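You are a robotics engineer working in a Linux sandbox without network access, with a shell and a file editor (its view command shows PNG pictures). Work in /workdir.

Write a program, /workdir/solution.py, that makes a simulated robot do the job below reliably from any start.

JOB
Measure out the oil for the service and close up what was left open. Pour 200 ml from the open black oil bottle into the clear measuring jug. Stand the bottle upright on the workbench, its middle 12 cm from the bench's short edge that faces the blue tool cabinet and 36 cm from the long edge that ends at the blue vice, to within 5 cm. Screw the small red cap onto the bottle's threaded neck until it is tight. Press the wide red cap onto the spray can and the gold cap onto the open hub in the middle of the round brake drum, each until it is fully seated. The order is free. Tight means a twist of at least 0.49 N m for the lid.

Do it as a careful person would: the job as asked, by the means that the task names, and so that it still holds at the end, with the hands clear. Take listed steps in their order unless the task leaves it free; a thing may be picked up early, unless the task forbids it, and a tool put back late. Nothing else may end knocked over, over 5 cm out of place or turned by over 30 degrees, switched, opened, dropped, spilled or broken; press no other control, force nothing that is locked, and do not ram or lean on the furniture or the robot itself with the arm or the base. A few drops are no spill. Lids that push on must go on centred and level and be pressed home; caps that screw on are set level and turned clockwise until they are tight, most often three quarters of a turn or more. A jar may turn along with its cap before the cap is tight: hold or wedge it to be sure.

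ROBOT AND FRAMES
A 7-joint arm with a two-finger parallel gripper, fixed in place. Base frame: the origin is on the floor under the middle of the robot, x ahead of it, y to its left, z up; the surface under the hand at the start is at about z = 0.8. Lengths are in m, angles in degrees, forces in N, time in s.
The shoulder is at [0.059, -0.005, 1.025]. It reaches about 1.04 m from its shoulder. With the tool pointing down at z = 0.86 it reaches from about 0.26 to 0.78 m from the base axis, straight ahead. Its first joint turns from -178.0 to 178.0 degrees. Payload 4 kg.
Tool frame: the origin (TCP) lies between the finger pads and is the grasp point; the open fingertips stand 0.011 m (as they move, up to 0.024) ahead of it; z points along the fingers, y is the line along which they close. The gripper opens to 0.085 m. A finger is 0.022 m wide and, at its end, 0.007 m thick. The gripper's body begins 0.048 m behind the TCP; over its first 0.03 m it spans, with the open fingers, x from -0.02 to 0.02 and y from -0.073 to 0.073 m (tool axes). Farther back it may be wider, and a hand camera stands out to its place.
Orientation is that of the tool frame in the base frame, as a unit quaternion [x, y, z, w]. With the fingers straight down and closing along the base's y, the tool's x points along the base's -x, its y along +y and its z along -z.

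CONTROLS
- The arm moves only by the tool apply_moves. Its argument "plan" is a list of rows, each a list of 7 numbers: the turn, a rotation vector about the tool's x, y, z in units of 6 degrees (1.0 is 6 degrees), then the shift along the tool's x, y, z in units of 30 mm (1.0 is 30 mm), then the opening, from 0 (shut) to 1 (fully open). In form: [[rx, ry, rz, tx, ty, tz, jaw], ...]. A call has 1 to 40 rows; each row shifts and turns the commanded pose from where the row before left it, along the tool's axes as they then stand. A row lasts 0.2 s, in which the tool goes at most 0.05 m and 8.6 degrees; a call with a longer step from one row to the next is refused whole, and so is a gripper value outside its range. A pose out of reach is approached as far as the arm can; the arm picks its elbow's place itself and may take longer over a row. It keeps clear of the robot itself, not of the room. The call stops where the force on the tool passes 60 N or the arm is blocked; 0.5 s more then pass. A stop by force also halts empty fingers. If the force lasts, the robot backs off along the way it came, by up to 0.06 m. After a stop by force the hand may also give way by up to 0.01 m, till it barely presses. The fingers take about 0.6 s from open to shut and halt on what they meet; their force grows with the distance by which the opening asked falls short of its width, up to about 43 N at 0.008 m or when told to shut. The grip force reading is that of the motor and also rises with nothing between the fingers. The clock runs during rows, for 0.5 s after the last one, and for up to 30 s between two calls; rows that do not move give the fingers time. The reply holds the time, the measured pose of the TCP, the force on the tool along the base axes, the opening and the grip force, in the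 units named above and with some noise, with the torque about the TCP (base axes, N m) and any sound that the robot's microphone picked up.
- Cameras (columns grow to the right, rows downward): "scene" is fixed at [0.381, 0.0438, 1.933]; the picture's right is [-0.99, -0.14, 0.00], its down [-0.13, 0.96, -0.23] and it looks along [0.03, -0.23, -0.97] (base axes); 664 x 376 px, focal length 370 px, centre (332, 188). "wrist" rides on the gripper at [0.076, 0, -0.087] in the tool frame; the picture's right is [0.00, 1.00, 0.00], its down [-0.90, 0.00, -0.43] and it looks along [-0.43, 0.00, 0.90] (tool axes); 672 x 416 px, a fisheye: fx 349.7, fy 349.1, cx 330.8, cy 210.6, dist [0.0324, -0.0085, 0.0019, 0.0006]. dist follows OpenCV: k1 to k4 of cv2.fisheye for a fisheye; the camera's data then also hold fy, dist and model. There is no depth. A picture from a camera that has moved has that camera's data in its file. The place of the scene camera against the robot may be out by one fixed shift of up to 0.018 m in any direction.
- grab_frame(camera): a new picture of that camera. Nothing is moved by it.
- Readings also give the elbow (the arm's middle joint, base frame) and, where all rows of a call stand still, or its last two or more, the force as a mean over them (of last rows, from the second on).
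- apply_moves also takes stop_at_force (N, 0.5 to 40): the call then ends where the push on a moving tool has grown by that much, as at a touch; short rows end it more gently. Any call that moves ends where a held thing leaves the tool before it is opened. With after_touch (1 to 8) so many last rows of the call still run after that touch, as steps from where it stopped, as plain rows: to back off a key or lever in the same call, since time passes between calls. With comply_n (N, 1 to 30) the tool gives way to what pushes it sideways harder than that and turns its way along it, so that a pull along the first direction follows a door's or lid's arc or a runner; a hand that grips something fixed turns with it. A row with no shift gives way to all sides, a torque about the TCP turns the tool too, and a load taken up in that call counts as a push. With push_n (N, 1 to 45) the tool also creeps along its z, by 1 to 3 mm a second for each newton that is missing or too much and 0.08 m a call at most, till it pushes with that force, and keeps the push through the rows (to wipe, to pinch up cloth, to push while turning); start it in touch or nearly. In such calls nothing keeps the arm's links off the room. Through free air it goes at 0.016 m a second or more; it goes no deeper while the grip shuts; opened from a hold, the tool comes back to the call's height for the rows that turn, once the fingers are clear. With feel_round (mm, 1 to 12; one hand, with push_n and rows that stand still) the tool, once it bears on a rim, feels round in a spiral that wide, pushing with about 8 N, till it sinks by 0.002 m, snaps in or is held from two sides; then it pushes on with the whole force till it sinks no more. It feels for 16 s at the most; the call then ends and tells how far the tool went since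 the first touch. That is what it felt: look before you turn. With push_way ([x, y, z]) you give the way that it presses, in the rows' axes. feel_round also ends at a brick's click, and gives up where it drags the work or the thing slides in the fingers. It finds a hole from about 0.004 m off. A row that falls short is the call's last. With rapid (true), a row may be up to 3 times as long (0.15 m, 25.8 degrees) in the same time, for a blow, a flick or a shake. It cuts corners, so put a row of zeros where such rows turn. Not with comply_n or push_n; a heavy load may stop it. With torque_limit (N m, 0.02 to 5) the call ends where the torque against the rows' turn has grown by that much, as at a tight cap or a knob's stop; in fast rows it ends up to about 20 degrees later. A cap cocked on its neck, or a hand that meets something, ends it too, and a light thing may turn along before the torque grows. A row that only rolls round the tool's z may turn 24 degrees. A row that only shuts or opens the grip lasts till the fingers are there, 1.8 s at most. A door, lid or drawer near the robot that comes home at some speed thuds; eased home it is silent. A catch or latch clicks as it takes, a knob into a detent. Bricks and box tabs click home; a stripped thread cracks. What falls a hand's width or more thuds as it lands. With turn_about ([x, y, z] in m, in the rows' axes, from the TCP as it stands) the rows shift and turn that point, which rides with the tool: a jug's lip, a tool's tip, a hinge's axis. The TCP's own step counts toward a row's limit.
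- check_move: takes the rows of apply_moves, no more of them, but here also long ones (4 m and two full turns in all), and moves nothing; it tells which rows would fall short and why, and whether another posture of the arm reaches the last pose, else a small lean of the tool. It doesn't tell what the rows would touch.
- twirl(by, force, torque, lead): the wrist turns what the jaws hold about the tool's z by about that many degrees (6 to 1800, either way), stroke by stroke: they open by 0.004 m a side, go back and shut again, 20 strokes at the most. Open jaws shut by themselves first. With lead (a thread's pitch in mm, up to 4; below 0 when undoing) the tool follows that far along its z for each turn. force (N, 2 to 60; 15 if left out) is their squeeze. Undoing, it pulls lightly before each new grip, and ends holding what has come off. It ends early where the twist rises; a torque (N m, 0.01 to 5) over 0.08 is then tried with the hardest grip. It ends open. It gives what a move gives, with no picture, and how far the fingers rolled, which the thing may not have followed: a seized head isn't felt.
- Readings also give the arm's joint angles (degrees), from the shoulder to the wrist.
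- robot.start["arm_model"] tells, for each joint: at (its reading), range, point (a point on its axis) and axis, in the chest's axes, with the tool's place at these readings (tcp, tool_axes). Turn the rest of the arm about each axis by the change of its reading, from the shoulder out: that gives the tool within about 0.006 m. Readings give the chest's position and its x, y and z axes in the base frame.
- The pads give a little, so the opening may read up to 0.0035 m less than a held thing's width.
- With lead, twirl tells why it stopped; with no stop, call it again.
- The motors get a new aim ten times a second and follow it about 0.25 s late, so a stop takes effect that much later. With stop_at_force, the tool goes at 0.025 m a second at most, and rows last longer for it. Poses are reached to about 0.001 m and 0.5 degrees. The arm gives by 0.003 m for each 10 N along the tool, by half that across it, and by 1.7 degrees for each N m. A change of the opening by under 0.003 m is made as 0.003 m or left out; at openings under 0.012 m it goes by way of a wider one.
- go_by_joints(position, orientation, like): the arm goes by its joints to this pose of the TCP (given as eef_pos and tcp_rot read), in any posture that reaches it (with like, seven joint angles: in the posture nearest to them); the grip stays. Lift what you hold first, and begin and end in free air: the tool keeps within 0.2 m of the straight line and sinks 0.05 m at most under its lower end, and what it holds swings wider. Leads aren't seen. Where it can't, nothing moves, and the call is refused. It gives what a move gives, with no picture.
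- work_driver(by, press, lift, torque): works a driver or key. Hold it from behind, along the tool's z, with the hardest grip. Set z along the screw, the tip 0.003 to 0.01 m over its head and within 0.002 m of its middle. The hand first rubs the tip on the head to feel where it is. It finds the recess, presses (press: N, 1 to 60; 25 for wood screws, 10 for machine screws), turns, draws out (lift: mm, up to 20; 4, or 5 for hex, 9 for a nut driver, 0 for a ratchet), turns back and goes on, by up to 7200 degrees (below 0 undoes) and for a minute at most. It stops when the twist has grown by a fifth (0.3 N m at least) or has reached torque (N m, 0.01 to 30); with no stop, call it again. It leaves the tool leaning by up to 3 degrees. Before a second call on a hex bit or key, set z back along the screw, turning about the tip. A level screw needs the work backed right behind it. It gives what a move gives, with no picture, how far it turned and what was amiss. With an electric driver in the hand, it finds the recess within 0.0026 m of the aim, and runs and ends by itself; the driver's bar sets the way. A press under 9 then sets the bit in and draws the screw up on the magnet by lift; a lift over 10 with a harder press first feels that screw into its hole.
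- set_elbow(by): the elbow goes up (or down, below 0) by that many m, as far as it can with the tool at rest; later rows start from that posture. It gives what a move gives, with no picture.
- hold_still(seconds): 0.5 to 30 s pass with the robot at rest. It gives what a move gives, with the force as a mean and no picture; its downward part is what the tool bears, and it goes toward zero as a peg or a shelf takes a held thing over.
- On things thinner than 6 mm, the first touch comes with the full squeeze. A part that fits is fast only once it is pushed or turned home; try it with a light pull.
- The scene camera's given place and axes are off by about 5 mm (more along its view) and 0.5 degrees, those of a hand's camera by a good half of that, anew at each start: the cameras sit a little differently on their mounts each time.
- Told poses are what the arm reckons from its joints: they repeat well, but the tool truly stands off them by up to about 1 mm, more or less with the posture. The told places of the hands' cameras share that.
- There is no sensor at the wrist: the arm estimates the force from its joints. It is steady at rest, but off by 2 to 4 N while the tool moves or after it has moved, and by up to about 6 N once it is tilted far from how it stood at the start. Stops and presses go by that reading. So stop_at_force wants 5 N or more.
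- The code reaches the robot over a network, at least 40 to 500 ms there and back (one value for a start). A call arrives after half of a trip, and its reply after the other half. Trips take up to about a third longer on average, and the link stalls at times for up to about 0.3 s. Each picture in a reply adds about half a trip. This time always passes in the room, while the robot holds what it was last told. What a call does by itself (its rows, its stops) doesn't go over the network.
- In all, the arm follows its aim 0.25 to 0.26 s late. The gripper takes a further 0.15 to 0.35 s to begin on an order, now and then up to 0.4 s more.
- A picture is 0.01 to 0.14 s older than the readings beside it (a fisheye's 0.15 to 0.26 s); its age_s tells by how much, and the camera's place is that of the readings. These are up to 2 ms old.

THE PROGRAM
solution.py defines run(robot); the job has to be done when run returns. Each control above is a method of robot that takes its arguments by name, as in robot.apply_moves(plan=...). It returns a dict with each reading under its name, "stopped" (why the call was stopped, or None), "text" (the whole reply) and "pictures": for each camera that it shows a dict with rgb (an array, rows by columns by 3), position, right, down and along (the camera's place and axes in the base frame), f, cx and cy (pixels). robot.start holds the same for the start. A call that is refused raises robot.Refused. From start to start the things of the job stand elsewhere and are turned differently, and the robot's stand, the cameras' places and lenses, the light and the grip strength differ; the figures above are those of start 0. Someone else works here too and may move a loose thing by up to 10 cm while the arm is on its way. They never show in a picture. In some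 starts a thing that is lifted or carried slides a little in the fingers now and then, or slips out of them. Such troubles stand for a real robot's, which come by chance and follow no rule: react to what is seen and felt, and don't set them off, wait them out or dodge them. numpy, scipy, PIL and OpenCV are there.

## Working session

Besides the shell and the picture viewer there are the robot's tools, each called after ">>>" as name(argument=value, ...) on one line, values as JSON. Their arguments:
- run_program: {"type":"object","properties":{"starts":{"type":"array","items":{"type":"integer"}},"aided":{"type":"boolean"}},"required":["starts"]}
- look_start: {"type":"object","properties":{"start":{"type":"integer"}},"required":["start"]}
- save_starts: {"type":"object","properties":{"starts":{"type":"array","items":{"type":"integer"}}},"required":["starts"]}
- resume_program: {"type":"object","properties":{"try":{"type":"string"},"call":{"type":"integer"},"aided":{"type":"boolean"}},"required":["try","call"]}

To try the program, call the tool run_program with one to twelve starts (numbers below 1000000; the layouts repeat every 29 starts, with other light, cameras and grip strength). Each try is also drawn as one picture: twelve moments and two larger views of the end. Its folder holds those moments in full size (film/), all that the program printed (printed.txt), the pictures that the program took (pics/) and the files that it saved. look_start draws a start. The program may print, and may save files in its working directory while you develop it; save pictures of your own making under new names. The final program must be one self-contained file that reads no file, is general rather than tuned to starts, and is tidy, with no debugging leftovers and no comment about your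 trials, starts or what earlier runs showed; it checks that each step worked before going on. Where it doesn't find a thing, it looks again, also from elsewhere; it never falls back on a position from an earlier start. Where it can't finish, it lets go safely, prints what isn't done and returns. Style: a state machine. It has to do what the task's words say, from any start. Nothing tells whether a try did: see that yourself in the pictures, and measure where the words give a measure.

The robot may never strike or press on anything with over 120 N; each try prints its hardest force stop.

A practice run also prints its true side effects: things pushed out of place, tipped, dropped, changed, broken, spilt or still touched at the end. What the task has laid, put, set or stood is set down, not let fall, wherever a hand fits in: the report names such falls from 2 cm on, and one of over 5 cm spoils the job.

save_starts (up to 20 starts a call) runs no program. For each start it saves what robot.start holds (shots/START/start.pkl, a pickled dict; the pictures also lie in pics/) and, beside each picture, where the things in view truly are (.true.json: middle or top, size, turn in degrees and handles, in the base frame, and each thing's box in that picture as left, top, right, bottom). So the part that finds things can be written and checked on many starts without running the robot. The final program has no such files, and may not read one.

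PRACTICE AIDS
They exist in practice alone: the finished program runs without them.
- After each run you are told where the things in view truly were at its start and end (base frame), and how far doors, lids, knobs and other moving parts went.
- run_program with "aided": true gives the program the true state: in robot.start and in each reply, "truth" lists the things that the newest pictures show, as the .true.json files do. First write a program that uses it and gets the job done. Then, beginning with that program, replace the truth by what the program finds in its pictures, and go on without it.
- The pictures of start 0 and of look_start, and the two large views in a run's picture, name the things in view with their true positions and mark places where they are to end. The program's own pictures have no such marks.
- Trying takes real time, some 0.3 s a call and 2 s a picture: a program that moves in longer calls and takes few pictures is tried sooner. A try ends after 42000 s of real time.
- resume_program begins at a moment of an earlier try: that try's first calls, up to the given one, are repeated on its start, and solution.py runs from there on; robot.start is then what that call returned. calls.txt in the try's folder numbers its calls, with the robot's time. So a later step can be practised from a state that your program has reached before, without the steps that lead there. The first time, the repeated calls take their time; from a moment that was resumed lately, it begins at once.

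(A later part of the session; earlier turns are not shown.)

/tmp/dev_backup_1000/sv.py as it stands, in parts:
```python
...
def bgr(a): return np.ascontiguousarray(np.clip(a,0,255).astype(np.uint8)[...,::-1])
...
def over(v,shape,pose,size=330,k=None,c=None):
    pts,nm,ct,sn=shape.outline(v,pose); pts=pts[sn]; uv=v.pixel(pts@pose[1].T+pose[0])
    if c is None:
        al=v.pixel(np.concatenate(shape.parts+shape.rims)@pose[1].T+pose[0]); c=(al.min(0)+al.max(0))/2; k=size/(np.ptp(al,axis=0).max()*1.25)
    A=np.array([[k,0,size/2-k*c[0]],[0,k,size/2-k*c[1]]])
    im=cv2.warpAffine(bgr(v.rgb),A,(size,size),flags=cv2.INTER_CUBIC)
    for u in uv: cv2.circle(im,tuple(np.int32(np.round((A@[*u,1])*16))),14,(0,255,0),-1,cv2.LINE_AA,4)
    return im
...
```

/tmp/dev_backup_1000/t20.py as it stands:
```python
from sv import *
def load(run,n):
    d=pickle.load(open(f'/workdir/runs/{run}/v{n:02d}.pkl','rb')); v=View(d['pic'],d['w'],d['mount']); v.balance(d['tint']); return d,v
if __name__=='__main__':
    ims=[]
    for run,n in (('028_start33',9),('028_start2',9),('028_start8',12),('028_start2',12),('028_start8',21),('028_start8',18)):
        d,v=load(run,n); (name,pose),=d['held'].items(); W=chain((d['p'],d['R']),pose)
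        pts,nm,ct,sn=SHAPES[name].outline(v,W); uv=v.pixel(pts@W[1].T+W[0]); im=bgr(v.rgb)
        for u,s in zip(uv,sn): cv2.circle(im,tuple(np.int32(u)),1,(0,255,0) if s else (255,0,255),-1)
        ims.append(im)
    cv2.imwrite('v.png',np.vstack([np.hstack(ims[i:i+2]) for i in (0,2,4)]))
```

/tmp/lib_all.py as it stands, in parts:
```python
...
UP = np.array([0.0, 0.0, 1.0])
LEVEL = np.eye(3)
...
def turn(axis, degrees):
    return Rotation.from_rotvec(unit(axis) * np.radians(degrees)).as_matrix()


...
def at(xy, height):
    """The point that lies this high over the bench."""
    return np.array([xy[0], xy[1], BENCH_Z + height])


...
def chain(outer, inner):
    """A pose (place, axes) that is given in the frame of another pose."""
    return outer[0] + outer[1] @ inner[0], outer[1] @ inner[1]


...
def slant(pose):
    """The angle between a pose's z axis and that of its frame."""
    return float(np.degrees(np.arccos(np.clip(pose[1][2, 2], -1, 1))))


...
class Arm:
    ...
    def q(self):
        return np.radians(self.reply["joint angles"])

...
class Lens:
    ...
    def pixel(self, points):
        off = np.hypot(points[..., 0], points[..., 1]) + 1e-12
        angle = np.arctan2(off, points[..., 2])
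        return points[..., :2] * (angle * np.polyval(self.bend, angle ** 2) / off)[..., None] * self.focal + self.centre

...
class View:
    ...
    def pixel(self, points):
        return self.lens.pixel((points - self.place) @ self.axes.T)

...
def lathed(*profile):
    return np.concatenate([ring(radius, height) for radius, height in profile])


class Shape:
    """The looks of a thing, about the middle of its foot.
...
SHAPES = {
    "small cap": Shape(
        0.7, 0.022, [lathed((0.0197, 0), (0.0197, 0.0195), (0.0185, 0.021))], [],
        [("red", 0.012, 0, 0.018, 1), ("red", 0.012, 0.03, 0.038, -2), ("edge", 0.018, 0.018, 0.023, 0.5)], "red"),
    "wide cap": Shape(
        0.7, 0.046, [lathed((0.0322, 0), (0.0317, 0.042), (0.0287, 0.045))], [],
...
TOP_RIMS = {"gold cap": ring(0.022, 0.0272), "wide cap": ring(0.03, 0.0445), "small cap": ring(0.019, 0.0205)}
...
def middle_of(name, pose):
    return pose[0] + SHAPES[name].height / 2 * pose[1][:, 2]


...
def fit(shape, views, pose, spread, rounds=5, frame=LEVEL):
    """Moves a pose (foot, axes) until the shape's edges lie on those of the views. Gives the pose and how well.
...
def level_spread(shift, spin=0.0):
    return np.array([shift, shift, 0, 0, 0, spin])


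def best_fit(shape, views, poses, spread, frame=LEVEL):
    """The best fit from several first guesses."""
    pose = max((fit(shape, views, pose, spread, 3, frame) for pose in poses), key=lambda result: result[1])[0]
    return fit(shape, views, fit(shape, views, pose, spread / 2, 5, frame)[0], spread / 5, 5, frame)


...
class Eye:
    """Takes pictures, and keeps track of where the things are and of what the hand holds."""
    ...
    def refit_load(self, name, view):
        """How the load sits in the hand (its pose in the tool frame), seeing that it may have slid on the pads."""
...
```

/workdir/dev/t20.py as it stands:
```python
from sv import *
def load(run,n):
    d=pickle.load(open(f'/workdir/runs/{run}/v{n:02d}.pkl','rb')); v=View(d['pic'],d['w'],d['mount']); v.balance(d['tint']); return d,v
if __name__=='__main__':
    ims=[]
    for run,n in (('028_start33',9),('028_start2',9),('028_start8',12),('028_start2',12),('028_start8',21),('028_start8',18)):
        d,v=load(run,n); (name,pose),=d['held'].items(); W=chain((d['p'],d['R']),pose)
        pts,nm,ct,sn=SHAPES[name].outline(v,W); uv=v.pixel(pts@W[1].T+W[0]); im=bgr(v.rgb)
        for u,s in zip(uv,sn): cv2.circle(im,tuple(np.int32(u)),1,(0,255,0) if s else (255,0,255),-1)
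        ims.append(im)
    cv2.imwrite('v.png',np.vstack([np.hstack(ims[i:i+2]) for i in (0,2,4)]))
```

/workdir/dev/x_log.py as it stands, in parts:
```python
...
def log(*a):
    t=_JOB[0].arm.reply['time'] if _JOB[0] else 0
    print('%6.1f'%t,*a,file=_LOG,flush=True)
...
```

```bash
cd /workdir/runs; cut -c1-200 042_start2/log.txt | grep -v "choose" | tail -n +131; echo ======; cut -c1-200 042_start6/log.txt | grep -v "choose" | grep -v "spot.*q \[[01].[89]" | head -70
```

```text
1278.7   v130 HOLLOW wide cap False true tilt 1
1283.9   v131 spot wide cap moved 1.4 q [1.1  1.1  0.12 0.1  0.18] tilt 0 err [-0.1 -1.2] true tilt 1
1293.9      take ['wide cap'] -> 108 w 0.0595 18.4 z 0.8831 lean 45
1293.9 #590 set_cap wide cap (real 1116)
1300.8   v132 refit wide cap [ 5.   0.1 -1.1] 22.8 w 0.0595 err [-2.2  0.5 -3.3] tilt 4 model 22.6
1300.8   v132 spot can moved 0.3 q [0.58 0.58 0.19 0.15 0.24] tilt 0 err [-0.1 -0.3] true tilt 0
1305.2    #597 apply_moves {'stop_at_force': 7} [0.7814, -0.0901, 0.9719] F [0.7, 0.9, 0.2] w 0.0648 stopped in row 9: the force on the tool changed by as much as was asked; the commanded pose now lie
1305.2    MOVED can [0.785, -0.09, 0.881] (t=1303.8) -> [0.775, -0.089, 0.881] yaw 145.0 tilt 0
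1308.1    #598 apply_moves {'push_n': 10, 'feel_round': 6} [0.7844, -0.0938, 0.9715] F [-0.1, 1.6, 8.2] w 0.0648 the tool went since the first touch: [0.0028, -0.0038, -0.0005]
1325.7 TROUBLE the wide cap does not go onto its seat
1325.7 #598 recover wide cap (real 1165)
1328.5   v133 refit wide cap [-0.8  0.5 -1.1] 1.7 w 0.0648 err [-3.2  1.3 -1.9] tilt 17 model 0.9
1328.5    MOVED can [0.776, -0.092, 0.883] (t=1328.5) -> [0.77, -0.089, 0.881] yaw 145.0 tilt 0
1333.7 #604 put_down wide cap (real 1178)
1340.6    #608 apply_moves {'stop_at_force': 7} [0.6456, -0.1542, 0.8412] F [-0.8, 1.2, 1.1] w 0.0648 stopped in row 11: the force on the tool changed by as much as was asked; the commanded pose now l
1345.5      set_down ['wide cap'] ->  w 0.0852 0.1 z 0.8411 lean 24
1353.3 #613 survey wide cap (real 1199)
1381.9   v139 survey {'bottle': [0.395, -0.037], 'jug': [0.603, 0.057], 'can': [0.77, -0.09], 'wide cap': [0.649, -0.155], 'small cap': [0.382, -0.298]} missed []
1381.9 #632 take_cap wide cap (real 1226)
1392.4   v140 spot wide cap moved 0.8 q [1.22 1.22 0.72 0.12 0.44] tilt 0 err [ 0.4 -0.7] true tilt 0
1392.4   v140 HOLLOW wide cap False true tilt 0
1398.5   v141 spot wide cap moved 0.5 q [1.29 1.29 0.21 0.05 0.02] tilt 0 err [-0.1 -0.5] true tilt 0
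1408.5      take ['wide cap'] -> 34 w 0.06 18.8 z 0.8831 lean 15
1408.5 #643 set_cap wide cap (real 1249)
1414.3   v142 refit wide cap [ 0.7  0.5 -0.1] 1.0 w 0.06 err [-0.1  0.5 -0.4] tilt 0 model 1.0
1414.3   v142 spot can moved 0.2 q [0.45 0.16 0.45 0.1  0.11] tilt 0 err [ 0.4 -0.5] true tilt 0
1421.2    #651 apply_moves {'push_n': 14} [0.7711, -0.0895, 0.9632] F [2.0, -0.6, 13.6] w 0.066 heard: snap
1429.9 #654 check_cap wide cap (real 1274)
1435.0   v143 spot wide cap moved 0.7 q [1.29 0.48 0.52 0.43 0.4 ] tilt 0 err [ 0.7 -1.1] true tilt 0
1435.0 #657 finish wide cap (real 1279)
1437.6 end: calls 658 real 1280 s todo [] failures {'wide cap': 2}
======
   0.0 #0 survey survey (real 0)
  29.2   v06 survey {'drum': [0.801, -0.208], 'bottle': [0.262, 0.076], 'jug': [0.481, 0.25], 'can': [0.637, 0.16], 'wide cap': [0.73, 0.059], 'gold cap': [0.529, -0.21], 'small cap': [0.429, -0.091]}
  29.2 #18 take_cap gold cap (real 40)
  49.4   v08 spot gold cap moved 1.5 q [1.04 1.04 0.21 0.17 0.13] tilt 0 err [-0.6 -0.5] true tilt 0
  57.1      take ['gold cap'] -> 54 w 0.0495 29.4 z 0.8858 lean 25
  61.4   v09 refit gold cap [-0.6  0.9  0.4] 0.8 w 0.0495 err [1.  0.3 0.6] tilt 0 model 0.5
  68.7 DROPPED gold cap (0.035, 0.03) {'name': 'grease cap', 'centre': [0.681, -0.202, 0.815], 'size': [0.056, 0.056, 0.03], 'yaw': -83.0, 'tilt': 180, 'foot_top_z': [0.8, 0.83]}
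  68.7 #37 recover gold cap (real 76)
  74.1 #41 survey gold cap (real 79)
 100.5   v16 survey {'drum': [0.801, -0.208], 'bottle': [0.262, 0.076], 'jug': [0.48, 0.25], 'can': [0.637, 0.16], 'wide cap': [0.73, 0.059], 'gold cap': [0.684, -0.204], 'small cap': [0.429, -0.091]}
 100.5 #60 take_cap small cap (real 110)
 113.5   v17 spot small cap moved 0.6 q [1.22 1.22 0.15 0.23 0.12] tilt 0 err [-0.6 -1.3] true tilt 0
 119.6   v18 spot small cap moved 1.0 q [1.22 1.22 0.13 0.34 0.06] tilt 0 err [ 0.3 -1.6] true tilt 0
 127.6      take ['small cap'] -> 17 w 0.0396 31.0 z 0.876 lean 0
 133.8   v19 refit small cap [-0.6  0.7  1.4] 2.0 w 0.0396 err [-2.4  0.2  1.5] tilt 0 model 2.1
 133.8   v19 spot bottle moved 0.8 q [1.03 1.03 1.03 0.36 1.03] tilt 0 err [ 1. -0.] true tilt 0
 141.2 DROPPED small cap (0.0, 0.005) {'name': 'lid', 'centre': [0.261, 0.075, 1.018], 'size': [0.04, 0.04, 0.022], 'yaw': -104.0, 'tilt': 0, 'foot_top_z': [1.007, 1.029]}
 141.2 #81 recover small cap (real 149)
 146.4 #85 survey small cap (real 152)
 212.9   v29 AROUND small cap True [1.06 0.68 0.73 0.72 1.05] [0.2611 0.0745 1.0167] slant 2 az -9 true ([0.261, 0.075, 1.018], 0, -104.0)
 212.9   v29 survey {'drum': [0.801, -0.208], 'bottle': [0.262, 0.075], 'jug': [0.48, 0.25], 'can': [0.637, 0.16], 'wide cap': [0.73, 0.059], 'gold cap': [0.684, -0.205], 'small cap': [0.261, 0.075]} 
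 212.9 #114 take_cap gold cap (real 207)
 226.4   v30 spot gold cap moved 1.5 q [1.24 1.24 0.97 0.21 0.23] tilt 0 err [ 3.1 -1.1] true tilt 180
 226.4   v30 HOLLOW gold cap True true tilt 180
 226.4 #119 fetch_cap gold cap (real 217)
 237.6   v31 spot gold cap moved 2.6 q [0.72 0.72 0.05 0.19 0.14] tilt 180 err [0.9 0.2] true tilt 180
 245.4      take ['gold cap'] -> 23 w 0.0561 30.3 z 0.8821 lean 52
 245.4 #127 put_down gold cap (real 234)
 245.4    REFUSED go_by_joints it found no way there; nothing moved
 263.6 #134 take_cap gold cap (real 253)
 268.8   v32 spot gold cap moved 25.5 q [0.28 1.02 0.76 0.19 0.21] tilt 0 err [-1.9 -0.9] true tilt 0
 268.8   v32 HOLLOW gold cap False true tilt 0
 281.9      take ['gold cap'] -> 61 w 0.0495 31.1 z 0.886 lean 25
 281.9 #144 put_down gold cap (real 268)
 285.9    #147 apply_moves {'stop_at_force': 7} [0.4861, -0.1622, 0.8352] F [-0.9, -0.4, -0.3] w 0.0495 stopped in row 12: the force on the tool changed by as much as was asked; the commanded pose now
 290.3      set_down ['gold cap'] ->  w 0.0851 0.0 z 0.8352 lean 25
 296.6   v34 spot gold cap moved 1.2 q [1.05 1.06 0.82 0.2  0.21] tilt 0 err [-1.8 -0.9] true tilt 0
 296.6   v34 HOLLOW gold cap False true tilt 0
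 315.8      take ['gold cap', 0.0] -> 3 w 0.0545 31.1 z 0.8771 lean 45
 335.0 DROPPED gold cap invert {'name': 'grease cap', 'centre': [0.473, -0.178, 0.815], 'size': [0.056, 0.056, 0.03], 'yaw': 8.0, 'tilt': 180, 'foot_top_z': [0.8, 0.83]}
 335.0 #167 recover gold cap (real 315)
 340.3 #171 survey gold cap (real 318)
 407.8   v45 AROUND small cap True [1.08 0.78 0.72 0.73 1.05] [0.2611 0.0746 1.0161] slant 1 az -75 true ([0.261, 0.075, 1.018], 0, -104.0)
 407.8   v45 survey {'drum': [0.801, -0.208], 'bottle': [0.262, 0.075], 'jug': [0.48, 0.25], 'can': [0.637, 0.16], 'wide cap': [0.73, 0.059], 'gold cap': [0.473, -0.179], 'small cap': [0.261, 0.075]} 
 439.8   v51 survey {'bottle': [0.262, 0.075]} missed []
 439.8 #220 take_cap small cap (real 387)
 446.0   v52 spot small cap moved 0.8 q [1.2  0.25 0.38 0.26 0.38] tilt 0 err [-0.7 -0.4] true tilt 0
 446.0 #224 fetch_cap small cap (real 391)
 456.9   v53 spot small cap moved 0.7 q [1.04 0.23 0.24 0.16 0.14] tilt 0 err [-0.4 -1. ] true tilt 0
 464.1      take ['small cap'] -> 292 w 0.0393 31.1 z 1.0881 lean 1
 464.1 #231 put_down small cap (real 410)
 470.5    #235 apply_moves {'stop_at_force': 7} [0.3137, 0.3141, 0.831] F [-1.2, -0.7, 0.9] w 0.0393 stopped in row 13: the force on the tool changed by as much as was asked; the commanded pose now li
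 475.4      set_down ['small cap'] ->  w 0.0851 0.0 z 0.831 lean 1
 479.0 #237 take_cap small cap (real 425)
 482.6   v54 spot small cap moved 0.1 q [1.21 1.21 0.56 0.17 0.32] tilt 0 err [-0.6 -0.2] true tilt 0
 482.6   v54 HOLLOW small cap False true tilt 0
 487.1   v55 spot small cap moved 0.9 q [1.29 1.29 0.3  0.14 0.13] tilt 0 err [-0.  -0.8] true tilt 0
 495.2      take ['small cap'] -> 14 w 0.0393 30.6 z 0.8756 lean 0
 495.2 #247 set_cap small cap (real 439)
 506.3   v56 refit small cap [-0.2  0.8  0.9] 2.2 w 0.0393 err [-2.  -0.   0.9] tilt 0 model 2.2
 506.3   v56 spot bottle moved 1.3 q [1.05 1.05 1.05 0.37 1.05] tilt 0 err [1.1 0. ] true tilt 0
 509.0    #254 apply_moves {'stop_at_force': 7} [0.2626, 0.0738, 1.0333] F [-1.1, -0.4, -0.2] w 0.0393 stopped in row 6: the force on the tool changed by as much as was asked; the commanded pose now l
 511.0 #254 run_down small cap (real 463)
 511.0    #255 apply_moves {'push_n': 18} [0.2635, 0.0738, 1.0288] F [-2.5, -1.8, 17.0] w 0.0393 
 525.0 #260 take_cap gold cap (real 485)
 530.9   v58 spot gold cap moved 2.6 q [1.14 1.14 0.88 0.17 0.29] tilt 0 err [ 2.1 -1.4] true tilt 180
 530.9   v58 HOLLOW gold cap True true tilt 180
 530.9 #264 fetch_cap gold cap (real 490)
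 543.1   v59 spot gold cap moved 2.5 q [0.62 0.42 0.13 0.17 0.12] tilt 180 err [-0.2 -2. ] true tilt 180
 550.9      take ['gold cap'] -> 8 w 0.0561 30.8 z 0.883 lean 52
```

```bash
cd /workdir/runs; cut -c1-190 042_start8/log.txt | grep -v "choose\|recover\|#[0-9]* survey" | head -75
```

```text
   9.8    REFUSED go_by_joints it found no way there; nothing moved
   9.8    REFUSED go_by_joints it found no way there; nothing moved
   9.8    REFUSED go_by_joints it found no way there; nothing moved
   9.8    REFUSED go_by_joints it found no way there; nothing moved
  28.8   v06 survey {'drum': [0.768, 0.206], 'bottle': [0.49, 0.583], 'jug': [0.373, 0.722], 'can': [0.628, 0.647], 'wide cap': [0.731, 0.46], 'gold cap': [0.531, 0.191], 'small cap': [0.43,
  28.8 #24 take_cap wide cap (real 41)
  40.8   v07 spot wide cap moved 1.2 q [1.32 1.32 1.32 0.07 0.11] tilt 0 err [ 0.4 -0.5] true tilt 0
  44.5   v08 spot wide cap moved 0.9 q [1.33 1.33 0.06 0.05 0.01] tilt 0 err [ 0.2 -1.4] true tilt 0
  52.6      take ['wide cap'] -> 109 w 0.0603 16.1 z 0.8821 lean 45
  57.1   v09 refit wide cap [-1.2  0.4  1.6] 0.4 w 0.0601 err [-0.7  1.4 -1.2] tilt 1 model 0.5
  57.1   v09 spot can moved 1.5 q [0.63 0.63 0.17 0.15 0.14] tilt 0 err [ 0.8 -1. ] true tilt 0
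  64.6 DROPPED wide cap (0.01, 0.01) {'name': 'lid', 'centre': [0.641, 0.63, 0.952], 'size': [0.066, 0.066, 0.046], 'yaw': -152.0, 'tilt': 31, 'foot_top_z': [0.912, 0.991]}
  75.0    REFUSED go_by_joints it found no way there; nothing moved
  75.0    REFUSED go_by_joints it found no way there; nothing moved
  75.0    REFUSED go_by_joints it found no way there; nothing moved
  75.0    REFUSED go_by_joints it found no way there; nothing moved
 111.3   v19 AROUND wide cap True [1.34 1.34 0.92 0.89 0.94] [0.6415 0.6289 0.9531] slant 30 az -56 true ([0.641, 0.63, 0.952], 31, -152.0)
 111.3   v19 survey {'drum': [0.768, 0.206], 'bottle': [0.49, 0.583], 'jug': [0.373, 0.722], 'can': [0.629, 0.646], 'wide cap': [0.635, 0.639], 'gold cap': [0.531, 0.191], 'small cap': [0.43
 119.3    REFUSED go_by_joints it found no way there; nothing moved
 140.6   v25 survey {'can': [0.629, 0.646]} missed ['can']
 164.9   v31 survey {'can': [0.629, 0.646]} missed ['can']
 164.9 #118 take_cap small cap (real 167)
 172.7   v32 spot small cap moved 1.5 q [1.23 1.23 0.28 0.27 0.12] tilt 0 err [ 1.3 -0.2] true tilt 0
 172.7 TROUBLE the hand can't get at the bottle
 183.8    REFUSED go_by_joints it found no way there; nothing moved
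 183.8    REFUSED go_by_joints it found no way there; nothing moved
 183.8    REFUSED go_by_joints it found no way there; nothing moved
 183.8    REFUSED go_by_joints it found no way there; nothing moved
 217.9   v41 AROUND wide cap True [0.88 1.31 0.86 0.86 0.84] [0.6421 0.6288 0.9528] slant 31 az -52 true ([0.641, 0.63, 0.952], 31, -152.0)
 217.9   v41 survey {'drum': [0.768, 0.206], 'bottle': [0.49, 0.583], 'jug': [0.373, 0.722], 'can': [0.629, 0.646], 'wide cap': [0.635, 0.638], 'gold cap': [0.531, 0.191], 'small cap': [0.43
 225.7    REFUSED go_by_joints it found no way there; nothing moved
 246.5   v47 survey {'can': [0.629, 0.646]} missed ['can']
 268.7   v53 survey {'can': [0.629, 0.646]} missed ['can']
 268.7 #196 take_cap gold cap (real 259)
 274.7   v54 spot gold cap moved 1.2 q [1.02 1.02 0.2  0.21 0.17] tilt 0 err [-0.2 -0.2] true tilt 0
 280.2   v55 spot gold cap moved 0.5 q [0.99 0.99 0.09 0.16 0.11] tilt 0 err [ 0.3 -0.4] true tilt 0
 287.9 TROUBLE the fingers don't hold the gold cap
 298.8    REFUSED go_by_joints it found no way there; nothing moved
 298.8    REFUSED go_by_joints it found no way there; nothing moved
 298.8    REFUSED go_by_joints it found no way there; nothing moved
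 298.8    REFUSED go_by_joints it found no way there; nothing moved
 334.9   v64 AROUND wide cap True [1.35 1.35 0.84 0.92 1.31] [0.6415 0.6289 0.9528] slant 30 az -55 true ([0.641, 0.63, 0.952], 31, -152.0)
 334.9   v64 survey {'drum': [0.768, 0.206], 'bottle': [0.49, 0.583], 'jug': [0.373, 0.722], 'can': [0.629, 0.646], 'wide cap': [0.635, 0.638], 'gold cap': [0.554, 0.151], 'small cap': [0.43
 342.8    REFUSED go_by_joints it found no way there; nothing moved
 361.9   v70 survey {'can': [0.629, 0.646]} missed ['can']
 385.5   v76 survey {'can': [0.629, 0.646]} missed ['can']
 385.5 #281 take_cap wide cap (real 351)
 391.9   v77 spot wide cap moved 1.6 q [1.37 0.59 0.62 0.28 0.51] tilt 0 err [0.6 0.5] true tilt 31
 391.9 #285 fetch_cap wide cap (real 355)
 401.0   v78 spot wide cap moved 1.1 q [1.23 0.41 0.41 0.03 0.25] tilt 0 err [ 1.3 -0.3] true tilt 31
 402.9    #290 apply_moves {'stop_at_force': 10} [0.6465, 0.6222, 0.9864] F [0.2, 0.5, 1.1] w 0.086 stopped in row 17: the force on the tool changed by as much as was asked; the commanded po
 406.8 TROUBLE the hand met something on its way to the wide cap
 416.2    REFUSED go_by_joints it found no way there; nothing moved
 416.2    REFUSED go_by_joints it found no way there; nothing moved
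 416.2    REFUSED go_by_joints it found no way there; nothing moved
 416.2    REFUSED go_by_joints it found no way there; nothing moved
 450.9   v87 AROUND wide cap True [1.34 1.34 0.92 0.73 0.81] [0.6429 0.6288 0.9528] slant 32 az -53 true ([0.642, 0.63, 0.952], 32, -151.0)
 450.9   v87 survey {'drum': [0.768, 0.206], 'bottle': [0.491, 0.583], 'jug': [0.373, 0.722], 'can': [0.629, 0.646], 'wide cap': [0.636, 0.639], 'gold cap': [0.555, 0.151], 'small cap': [0.4
 458.9    REFUSED go_by_joints it found no way there; nothing moved
 480.4   v93 survey {'can': [0.629, 0.646]} missed ['can']
 504.4   v99 survey {'can': [0.629, 0.646]} missed ['can']
 504.4 #365 take_cap small cap (real 448)
 512.1   v100 spot small cap moved 1.0 q [1.23 1.23 0.28 0.29 0.1 ] tilt 0 err [ 0.8 -0.1] true tilt 0
 512.1 TROUBLE the hand can't get at the bottle
 523.2    REFUSED go_by_joints it found no way there; nothing moved
 523.2    REFUSED go_by_joints it found no way there; nothing moved
 523.2    REFUSED go_by_joints it found no way there; nothing moved
 523.2    REFUSED go_by_joints it found no way there; nothing moved
 558.9   v109 AROUND wide cap True [1.34 1.31 0.89 1.29 0.98] [0.6427 0.6287 0.9527] slant 31 az -54 true ([0.642, 0.63, 0.952], 32, -151.0)
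 558.9   v109 survey {'drum': [0.768, 0.206], 'bottle': [0.49, 0.583], 'jug': [0.373, 0.722], 'can': [0.629, 0.646], 'wide cap': [0.636, 0.638], 'gold cap': [0.555, 0.151], 'small cap': [0.4
 567.1    REFUSED go_by_joints it found no way there; nothing moved
 587.8   v115 survey {'can': [0.629, 0.646]} missed ['can']
 610.5   v121 survey {'can': [0.629, 0.646]} missed ['can']
 610.5 #443 take_cap gold cap (real 547)
 616.5   v122 spot gold cap moved 1.2 q [0.98 0.98 0.73 0.17 0.29] tilt 0 err [-0.3 -0. ] true tilt 0
```

```bash
cd /workdir/dev; cat > t55.py <<'EOF'
from t20 import *
ims=[]
for a in sys.argv[2:]:
    run,n=a.split(':'); d,v=load(run,int(n)); name=sys.argv[1]
    t=(d['truth'] or {}).get(name); c=np.array(t['centre']) if t else middle_of(name,d['things'][name])
    uv=v.pixel(c); k=330/(np.linalg.norm(v.pixel(c+0.045*v.axes[0])-uv)*2)
    A=np.array([[k,0,165-k*uv[0]],[0,k,165-k*uv[1]]]); im=cv2.warpAffine(bgr(v.rgb),A,(330,330),flags=cv2.INTER_CUBIC)
    cv2.putText(im,a[4:],(4,16),0,0.5,(0,255,255),1); ims.append(im)
while len(ims)%4: ims.append(ims[0]*0)
cv2.imwrite('v.png',np.vstack([np.hstack(ims[i:i+4]) for i in range(0,len(ims),4)]))
EOF
python3 t55.py 'gold cap' 042_start0:19 042_start0:20 042_start6:31 042_start6:59 042_start2:17 042_start2:18 042_start2:19 042_start2:49 042_start2:92 042_start2:93 042_start2:94 042_start2:96; cut -c1-190 ../runs/042_start8/log.txt | grep -v "choose\|#[0-9]* survey\|REFUSED" | grep "gold" | tail -n +12 | grep -v survey | head -40
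```

```text
 610.5 #443 take_cap gold cap (real 547)
 616.5   v122 spot gold cap moved 1.2 q [0.98 0.98 0.73 0.17 0.29] tilt 0 err [-0.3 -0. ] true tilt 0
 616.5   v122 HOLLOW gold cap False true tilt 0
 621.7   v123 spot gold cap moved 0.7 q [0.98 0.98 0.16 0.09 0.07] tilt 0 err [ 0.4 -0.3] true tilt 0
 628.8      take ['gold cap'] -> 36 w 0.0496 39.0 z 0.8857 lean 15
 630.9 #454 recover gold cap (real 566)
1186.2 #856 take_cap gold cap (real 1063)
1192.2   v235 spot gold cap moved 1.0 q [0.92 0.92 0.78 0.22 0.27] tilt 0 err [3.1 0.5] true tilt 180
1192.2   v235 HOLLOW gold cap True true tilt 180
1192.2 #859 fetch_cap gold cap (real 1068)
1202.8   v236 spot gold cap moved 2.8 q [0.8  0.8  0.14 0.12 0.24] tilt 180 err [ 0.5 -0.5] true tilt 180
1210.3      take ['gold cap'] -> 23 w 0.056 38.4 z 0.8821 lean 52
1210.3 #867 put_down gold cap (real 1084)
1225.8 #873 take_cap gold cap (real 1104)
1231.0   v237 spot gold cap moved 56.8 q [0.06 0.76 0.78 0.19 0.27] tilt 90 err [-7.6 -9.5] true tilt 167
1231.0 #876 fetch_cap gold cap (real 1108)
1249.8   v238 spot gold cap moved None q [0.38 0.54 0.22 0.21 0.13] tilt 90 err [-7.6 -9.5] true tilt 167
1261.9   v239 spot gold cap moved 2.8 q [0.79 0.79 0.79 0.23 0.29] tilt 90 err [-7.4 -6.3] true tilt 167
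1273.9   v240 spot gold cap moved None q [0.48 0.53 0.24 0.26 0.27] tilt 90 err [-7.4 -6.3] true tilt 167
1286.5   v241 spot gold cap moved 0.6 q [0.78 0.77 0.78 0.17 0.29] tilt 90 err [-6.8 -7.5] true tilt 167
1297.5   v242 spot gold cap moved None q [0.46 0.54 0.25 0.17 0.24] tilt 90 err [-6.8 -7.5] true tilt 167
1305.1   v243 spot gold cap moved 5.4 q [0.74 0.88 0.78 0.18 0.24] tilt 0 err [-0.7 -0.1] true tilt 167
1305.1   v243 HOLLOW gold cap True true tilt 167
1305.1 #898 recover gold cap (real 1172)
1622.7 #1136 take_cap gold cap (real 1463)
1630.5   v310 spot gold cap moved 2.0 q [0.82 0.82 0.78 0.22 0.26] tilt 0 [0.4961 0.2147 0.8   ]
1630.5   v310 HOLLOW gold cap True true tilt None
1630.5 #1139 fetch_cap gold cap (real 1469)
1642.7   v311 spot gold cap moved 2.6 q [0.66 0.66 0.12 0.09 0.13] tilt 180 [0.4946 0.2125 0.83  ]
1650.2      take ['gold cap'] -> 18 w 0.056 9.6 z 0.8822 lean 52
1650.2 #1146 put_down gold cap (real 1487)
1668.4 #1155 take_cap gold cap (real 1508)
1675.2   v312 spot gold cap moved 65.8 q [0.13 0.77 0.82 0.27 0.38] tilt 90 err [-7.6 -6.5] true tilt 178
1675.2 #1159 fetch_cap gold cap (real 1514)
1689.0   v313 spot gold cap moved 9.7 q [0.87 0.87 0.14 0.16 0.37] tilt 90 err [ 0.5 -1. ] true tilt 178
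1691.6   v314 spot gold cap moved 0.8 q [0.9  0.9  0.09 0.1  0.14] tilt 90 err [ 1.2 -1.1] true tilt 178
1698.4 TROUBLE the fingers don't hold the gold cap
1698.4 #1168 recover gold cap (real 1539)
1700.7   v315 refit gold cap [-2.2  0.3 11.7] 0.5 w 0.0463 err [ 1.   0.7 -1.3] tilt 180 model 89.8
1705.3 TROUBLE the gold cap does not come to stand
```

View /workdir/dev/v.png

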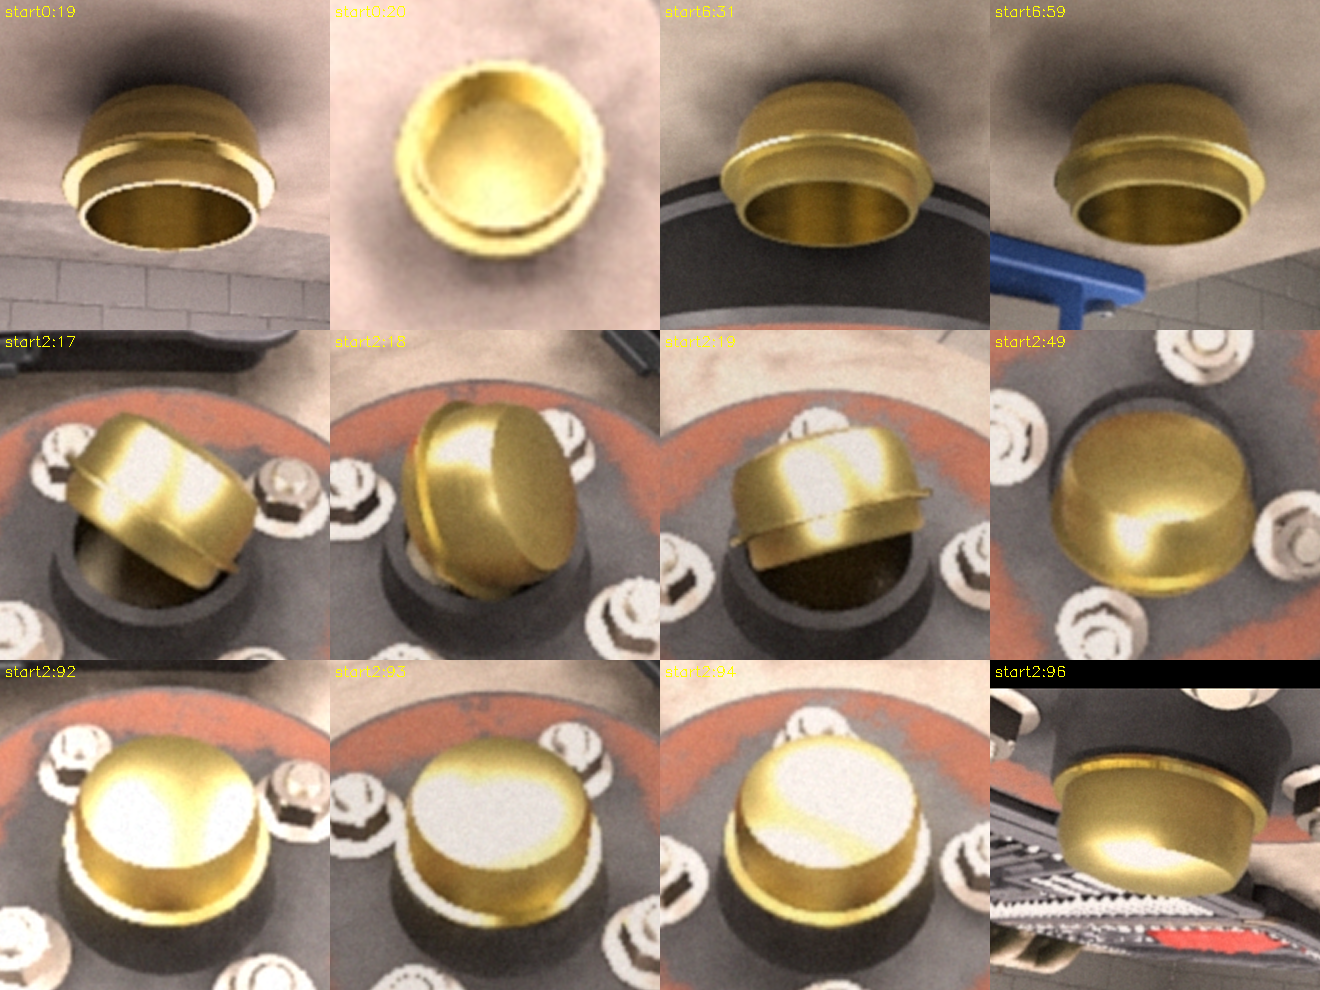

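```bash
cd /workdir/dev; cat > t56.py <<'EOF'
from t20 import *
def gold(x):
    r1,h1,t,rf,r2,r3,h3,r4,h4=x
    return Shape(0.58,0.03,[lathed((r1,0),(r1,h1)),lathed((rf,h1),(rf,h1+t)),lathed((r2,h1+t),(r3,h3),(r4,h4),(0.002,0.03))],[],SHAPES['gold cap'].cues,'gold')
D=[]
for run,ns,tilt in (('042_start0',[19],180),('042_start6',[31],180),('042_start6',[59],180),('042_start2',[96],0),('042_start2',[92,93,94],0),('042_start2',[17,18,19,49],57),('042_start8',[236],180),('042_start0',[10],0),('042_start0',[8],0)):
    L=[load(run,n) for n in ns]; t=L[0][0]['truth'].get('gold cap'); R=turn(UP,-85)@turn([0,1,0],tilt)
    D.append([[v for d,v in L],(np.array(t['centre'])-0.015*R[:,2],R),tilt])
x=np.array([0.0236,0.008,0.0015,0.028,0.0253,0.0235,0.0255,0.012,0.029])
def score(x,refit=False):
    S=gold(x); q=[]
    for e in D:
        sp=np.array([.002,.002,.001,0,0,0]) if e[2]!=57 else np.array([.002,.002,.002,3,3,3])
        p,v=fit(S,e[0],e[1],sp if refit else sp/6,5 if refit else 3); q.append(v)
        if refit: e[1]=p
    return np.array(q)
print('old',[round(fit(SHAPES['gold cap'],e[0],e[1],np.array([.003,.003,.001,0,0,0]))[1],2) for e in D])
print(score(x,True).round(2))
for it in range(3):
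    for k in range(9):
        st=0.0004/(1+it*0.5); c=[x+np.eye(9)[k]*s*st for s in (-2,-1,0,1,2)]; c=[y for y in c if y[2]>0.0005]
        x=c[int(np.argmax([score(y).mean() for y in c]))]
    print((x*1e3).round(1),score(x,True).round(2))
S=gold(x); ims=[over(v,S,e[1]) for e in D for v in e[0]][:12]
cv2.imwrite('v.png',np.vstack([np.hstack(ims[i:i+4]) for i in range(0,12,4)]))
EOF
OMP_NUM_THREADS=1 python3 t56.py
```

```text
old [0.68, 0.77, 0.74, 0.52, 0.95, 0.73, 0.81, 1.08, 1.03]
[0.72 0.85 0.82 0.64 0.98 0.77 0.92 1.16 0.95]
[23.2  8.   1.1 28.  25.7 23.1 25.9 12.8 29.4] [0.75 0.84 0.85 0.68 0.99 0.79 0.91 1.18 0.96]
[23.2  8.   1.1 28.  26.  22.8 25.9 13.3 29.7] [0.76 0.85 0.86 0.68 1.   0.81 0.91 1.2  0.98]
[23.2  8.2  1.3 28.  26.  22.8 25.9 13.5 29.7] [0.75 0.85 0.83 0.68 1.   0.81 0.92 1.2  0.99]
```

View /workdir/dev/v.png

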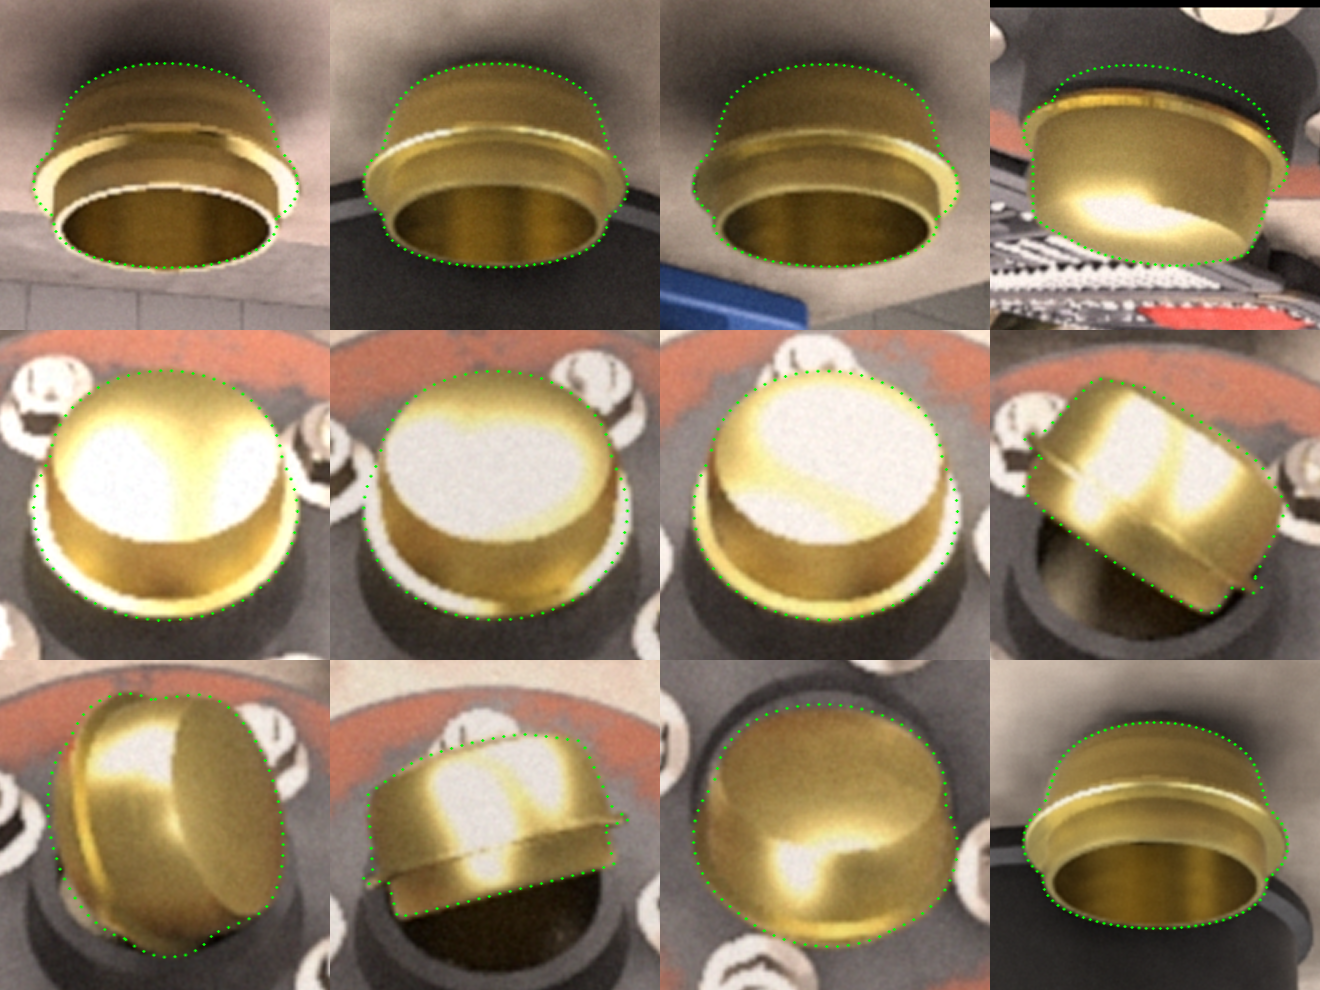

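```bash
cd /workdir/dev; cat > t57.py <<'EOF'
from t20 import *
import re
NEW=Shape(0.58,0.03,[lathed((0.0232,0),(0.0232,0.008)),lathed((0.028,0.008),(0.028,0.0093)),lathed((0.0258,0.0093),(0.0229,0.0259),(0.0133,0.0296))],[],SHAPES['gold cap'].cues,'gold')
OLD=SHAPES['gold cap']; out={'spot':[],'refit':[]}
class A: pass
for f in sorted(glob.glob('/workdir/runs/0[234]*/log.txt')):
    run=f.split('/')[-2]
    for l in open(f):
        m=re.search(r'v(\d+) (spot|refit) gold cap.*err.*tilt 0',l)
        if not m or not os.path.exists(f'/workdir/runs/{run}/v{int(m[1]):02d}.pkl') or run=='042_start8': continue
        d,v=load(run,int(m[1])); t=d['truth']['gold cap']; c=np.array(t['centre']); row=[]
        if t['tilt']>2: continue
        for S in (OLD,NEW):
            SHAPES['gold cap']=S
            if m[2]=='spot':
                if c[2]>0.83: break
                p,q=best_fit(S,[v],[(at(c,0),LEVEL)],level_spread(0.006))
                row+=[*(1e3*(p[0]-c)[:2]),q]
            else:
                e=Eye.__new__(Eye); e.arm=A(); e.arm.pose=(d['p'],d['R']); e.arm.width=d['w']; e.held=d['held']
                a=e.refit_load('gold cap',v); W=chain(e.arm.pose,a); row+=[*(1e3*(middle_of('gold cap',W)-c)),slant(W),a is d['held']['gold cap']]
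        if row: out[m[2]].append(row)
for k,r in out.items():
    r=np.array(r,float); print(k,len(r)); print(' mean',r.mean(0).round(2)); print(' sd  ',r.std(0).round(2)); print(' max ',abs(r).max(0).round(2)); print(' min ',r.min(0).round(2))
d,v=load('042_start2',132); name='wide cap'
e=Eye.__new__(Eye); e.arm=A(); e.arm.pose=(d['p'],d['R']); e.arm.width=d['w']; e.held=d['held']
a=e.refit_load(name,v); v.free[:]=1; S=SHAPES[name]; S2=Shape(0,S.height,S.parts,[TOP_RIMS[name]])
cv2.imwrite('v.png',np.hstack([over(v,S2,chain(e.arm.pose,x),500,k=1.6,c=np.array([331,270])) for x in (d['held'][name],a)]))
EOF
OMP_NUM_THREADS=1 python3 t57.py
```

```text
spot 82
 mean [-0.49 -0.17  0.99 -0.4  -0.14  0.99]
 sd   [0.86 0.7  0.09 0.84 0.66 0.09]
 max  [2.43 1.81 1.19 2.3  1.83 1.22]
 min  [-2.43 -1.81  0.78 -2.3  -1.83  0.78]
refit 20
 mean [-0.65 -0.4  -0.36  0.48  0.   -0.71 -0.38 -0.6   0.52  0.  ]
 sd   [0.71 0.45 0.63 0.18 0.   0.69 0.47 0.57 0.25 0.  ]
 max  [2.38 1.13 1.84 0.97 0.   2.34 1.2  2.04 1.11 0.  ]
 min  [-2.38 -1.12 -1.84  0.19  0.   -2.34 -1.2  -2.04  0.11  0.  ]
```

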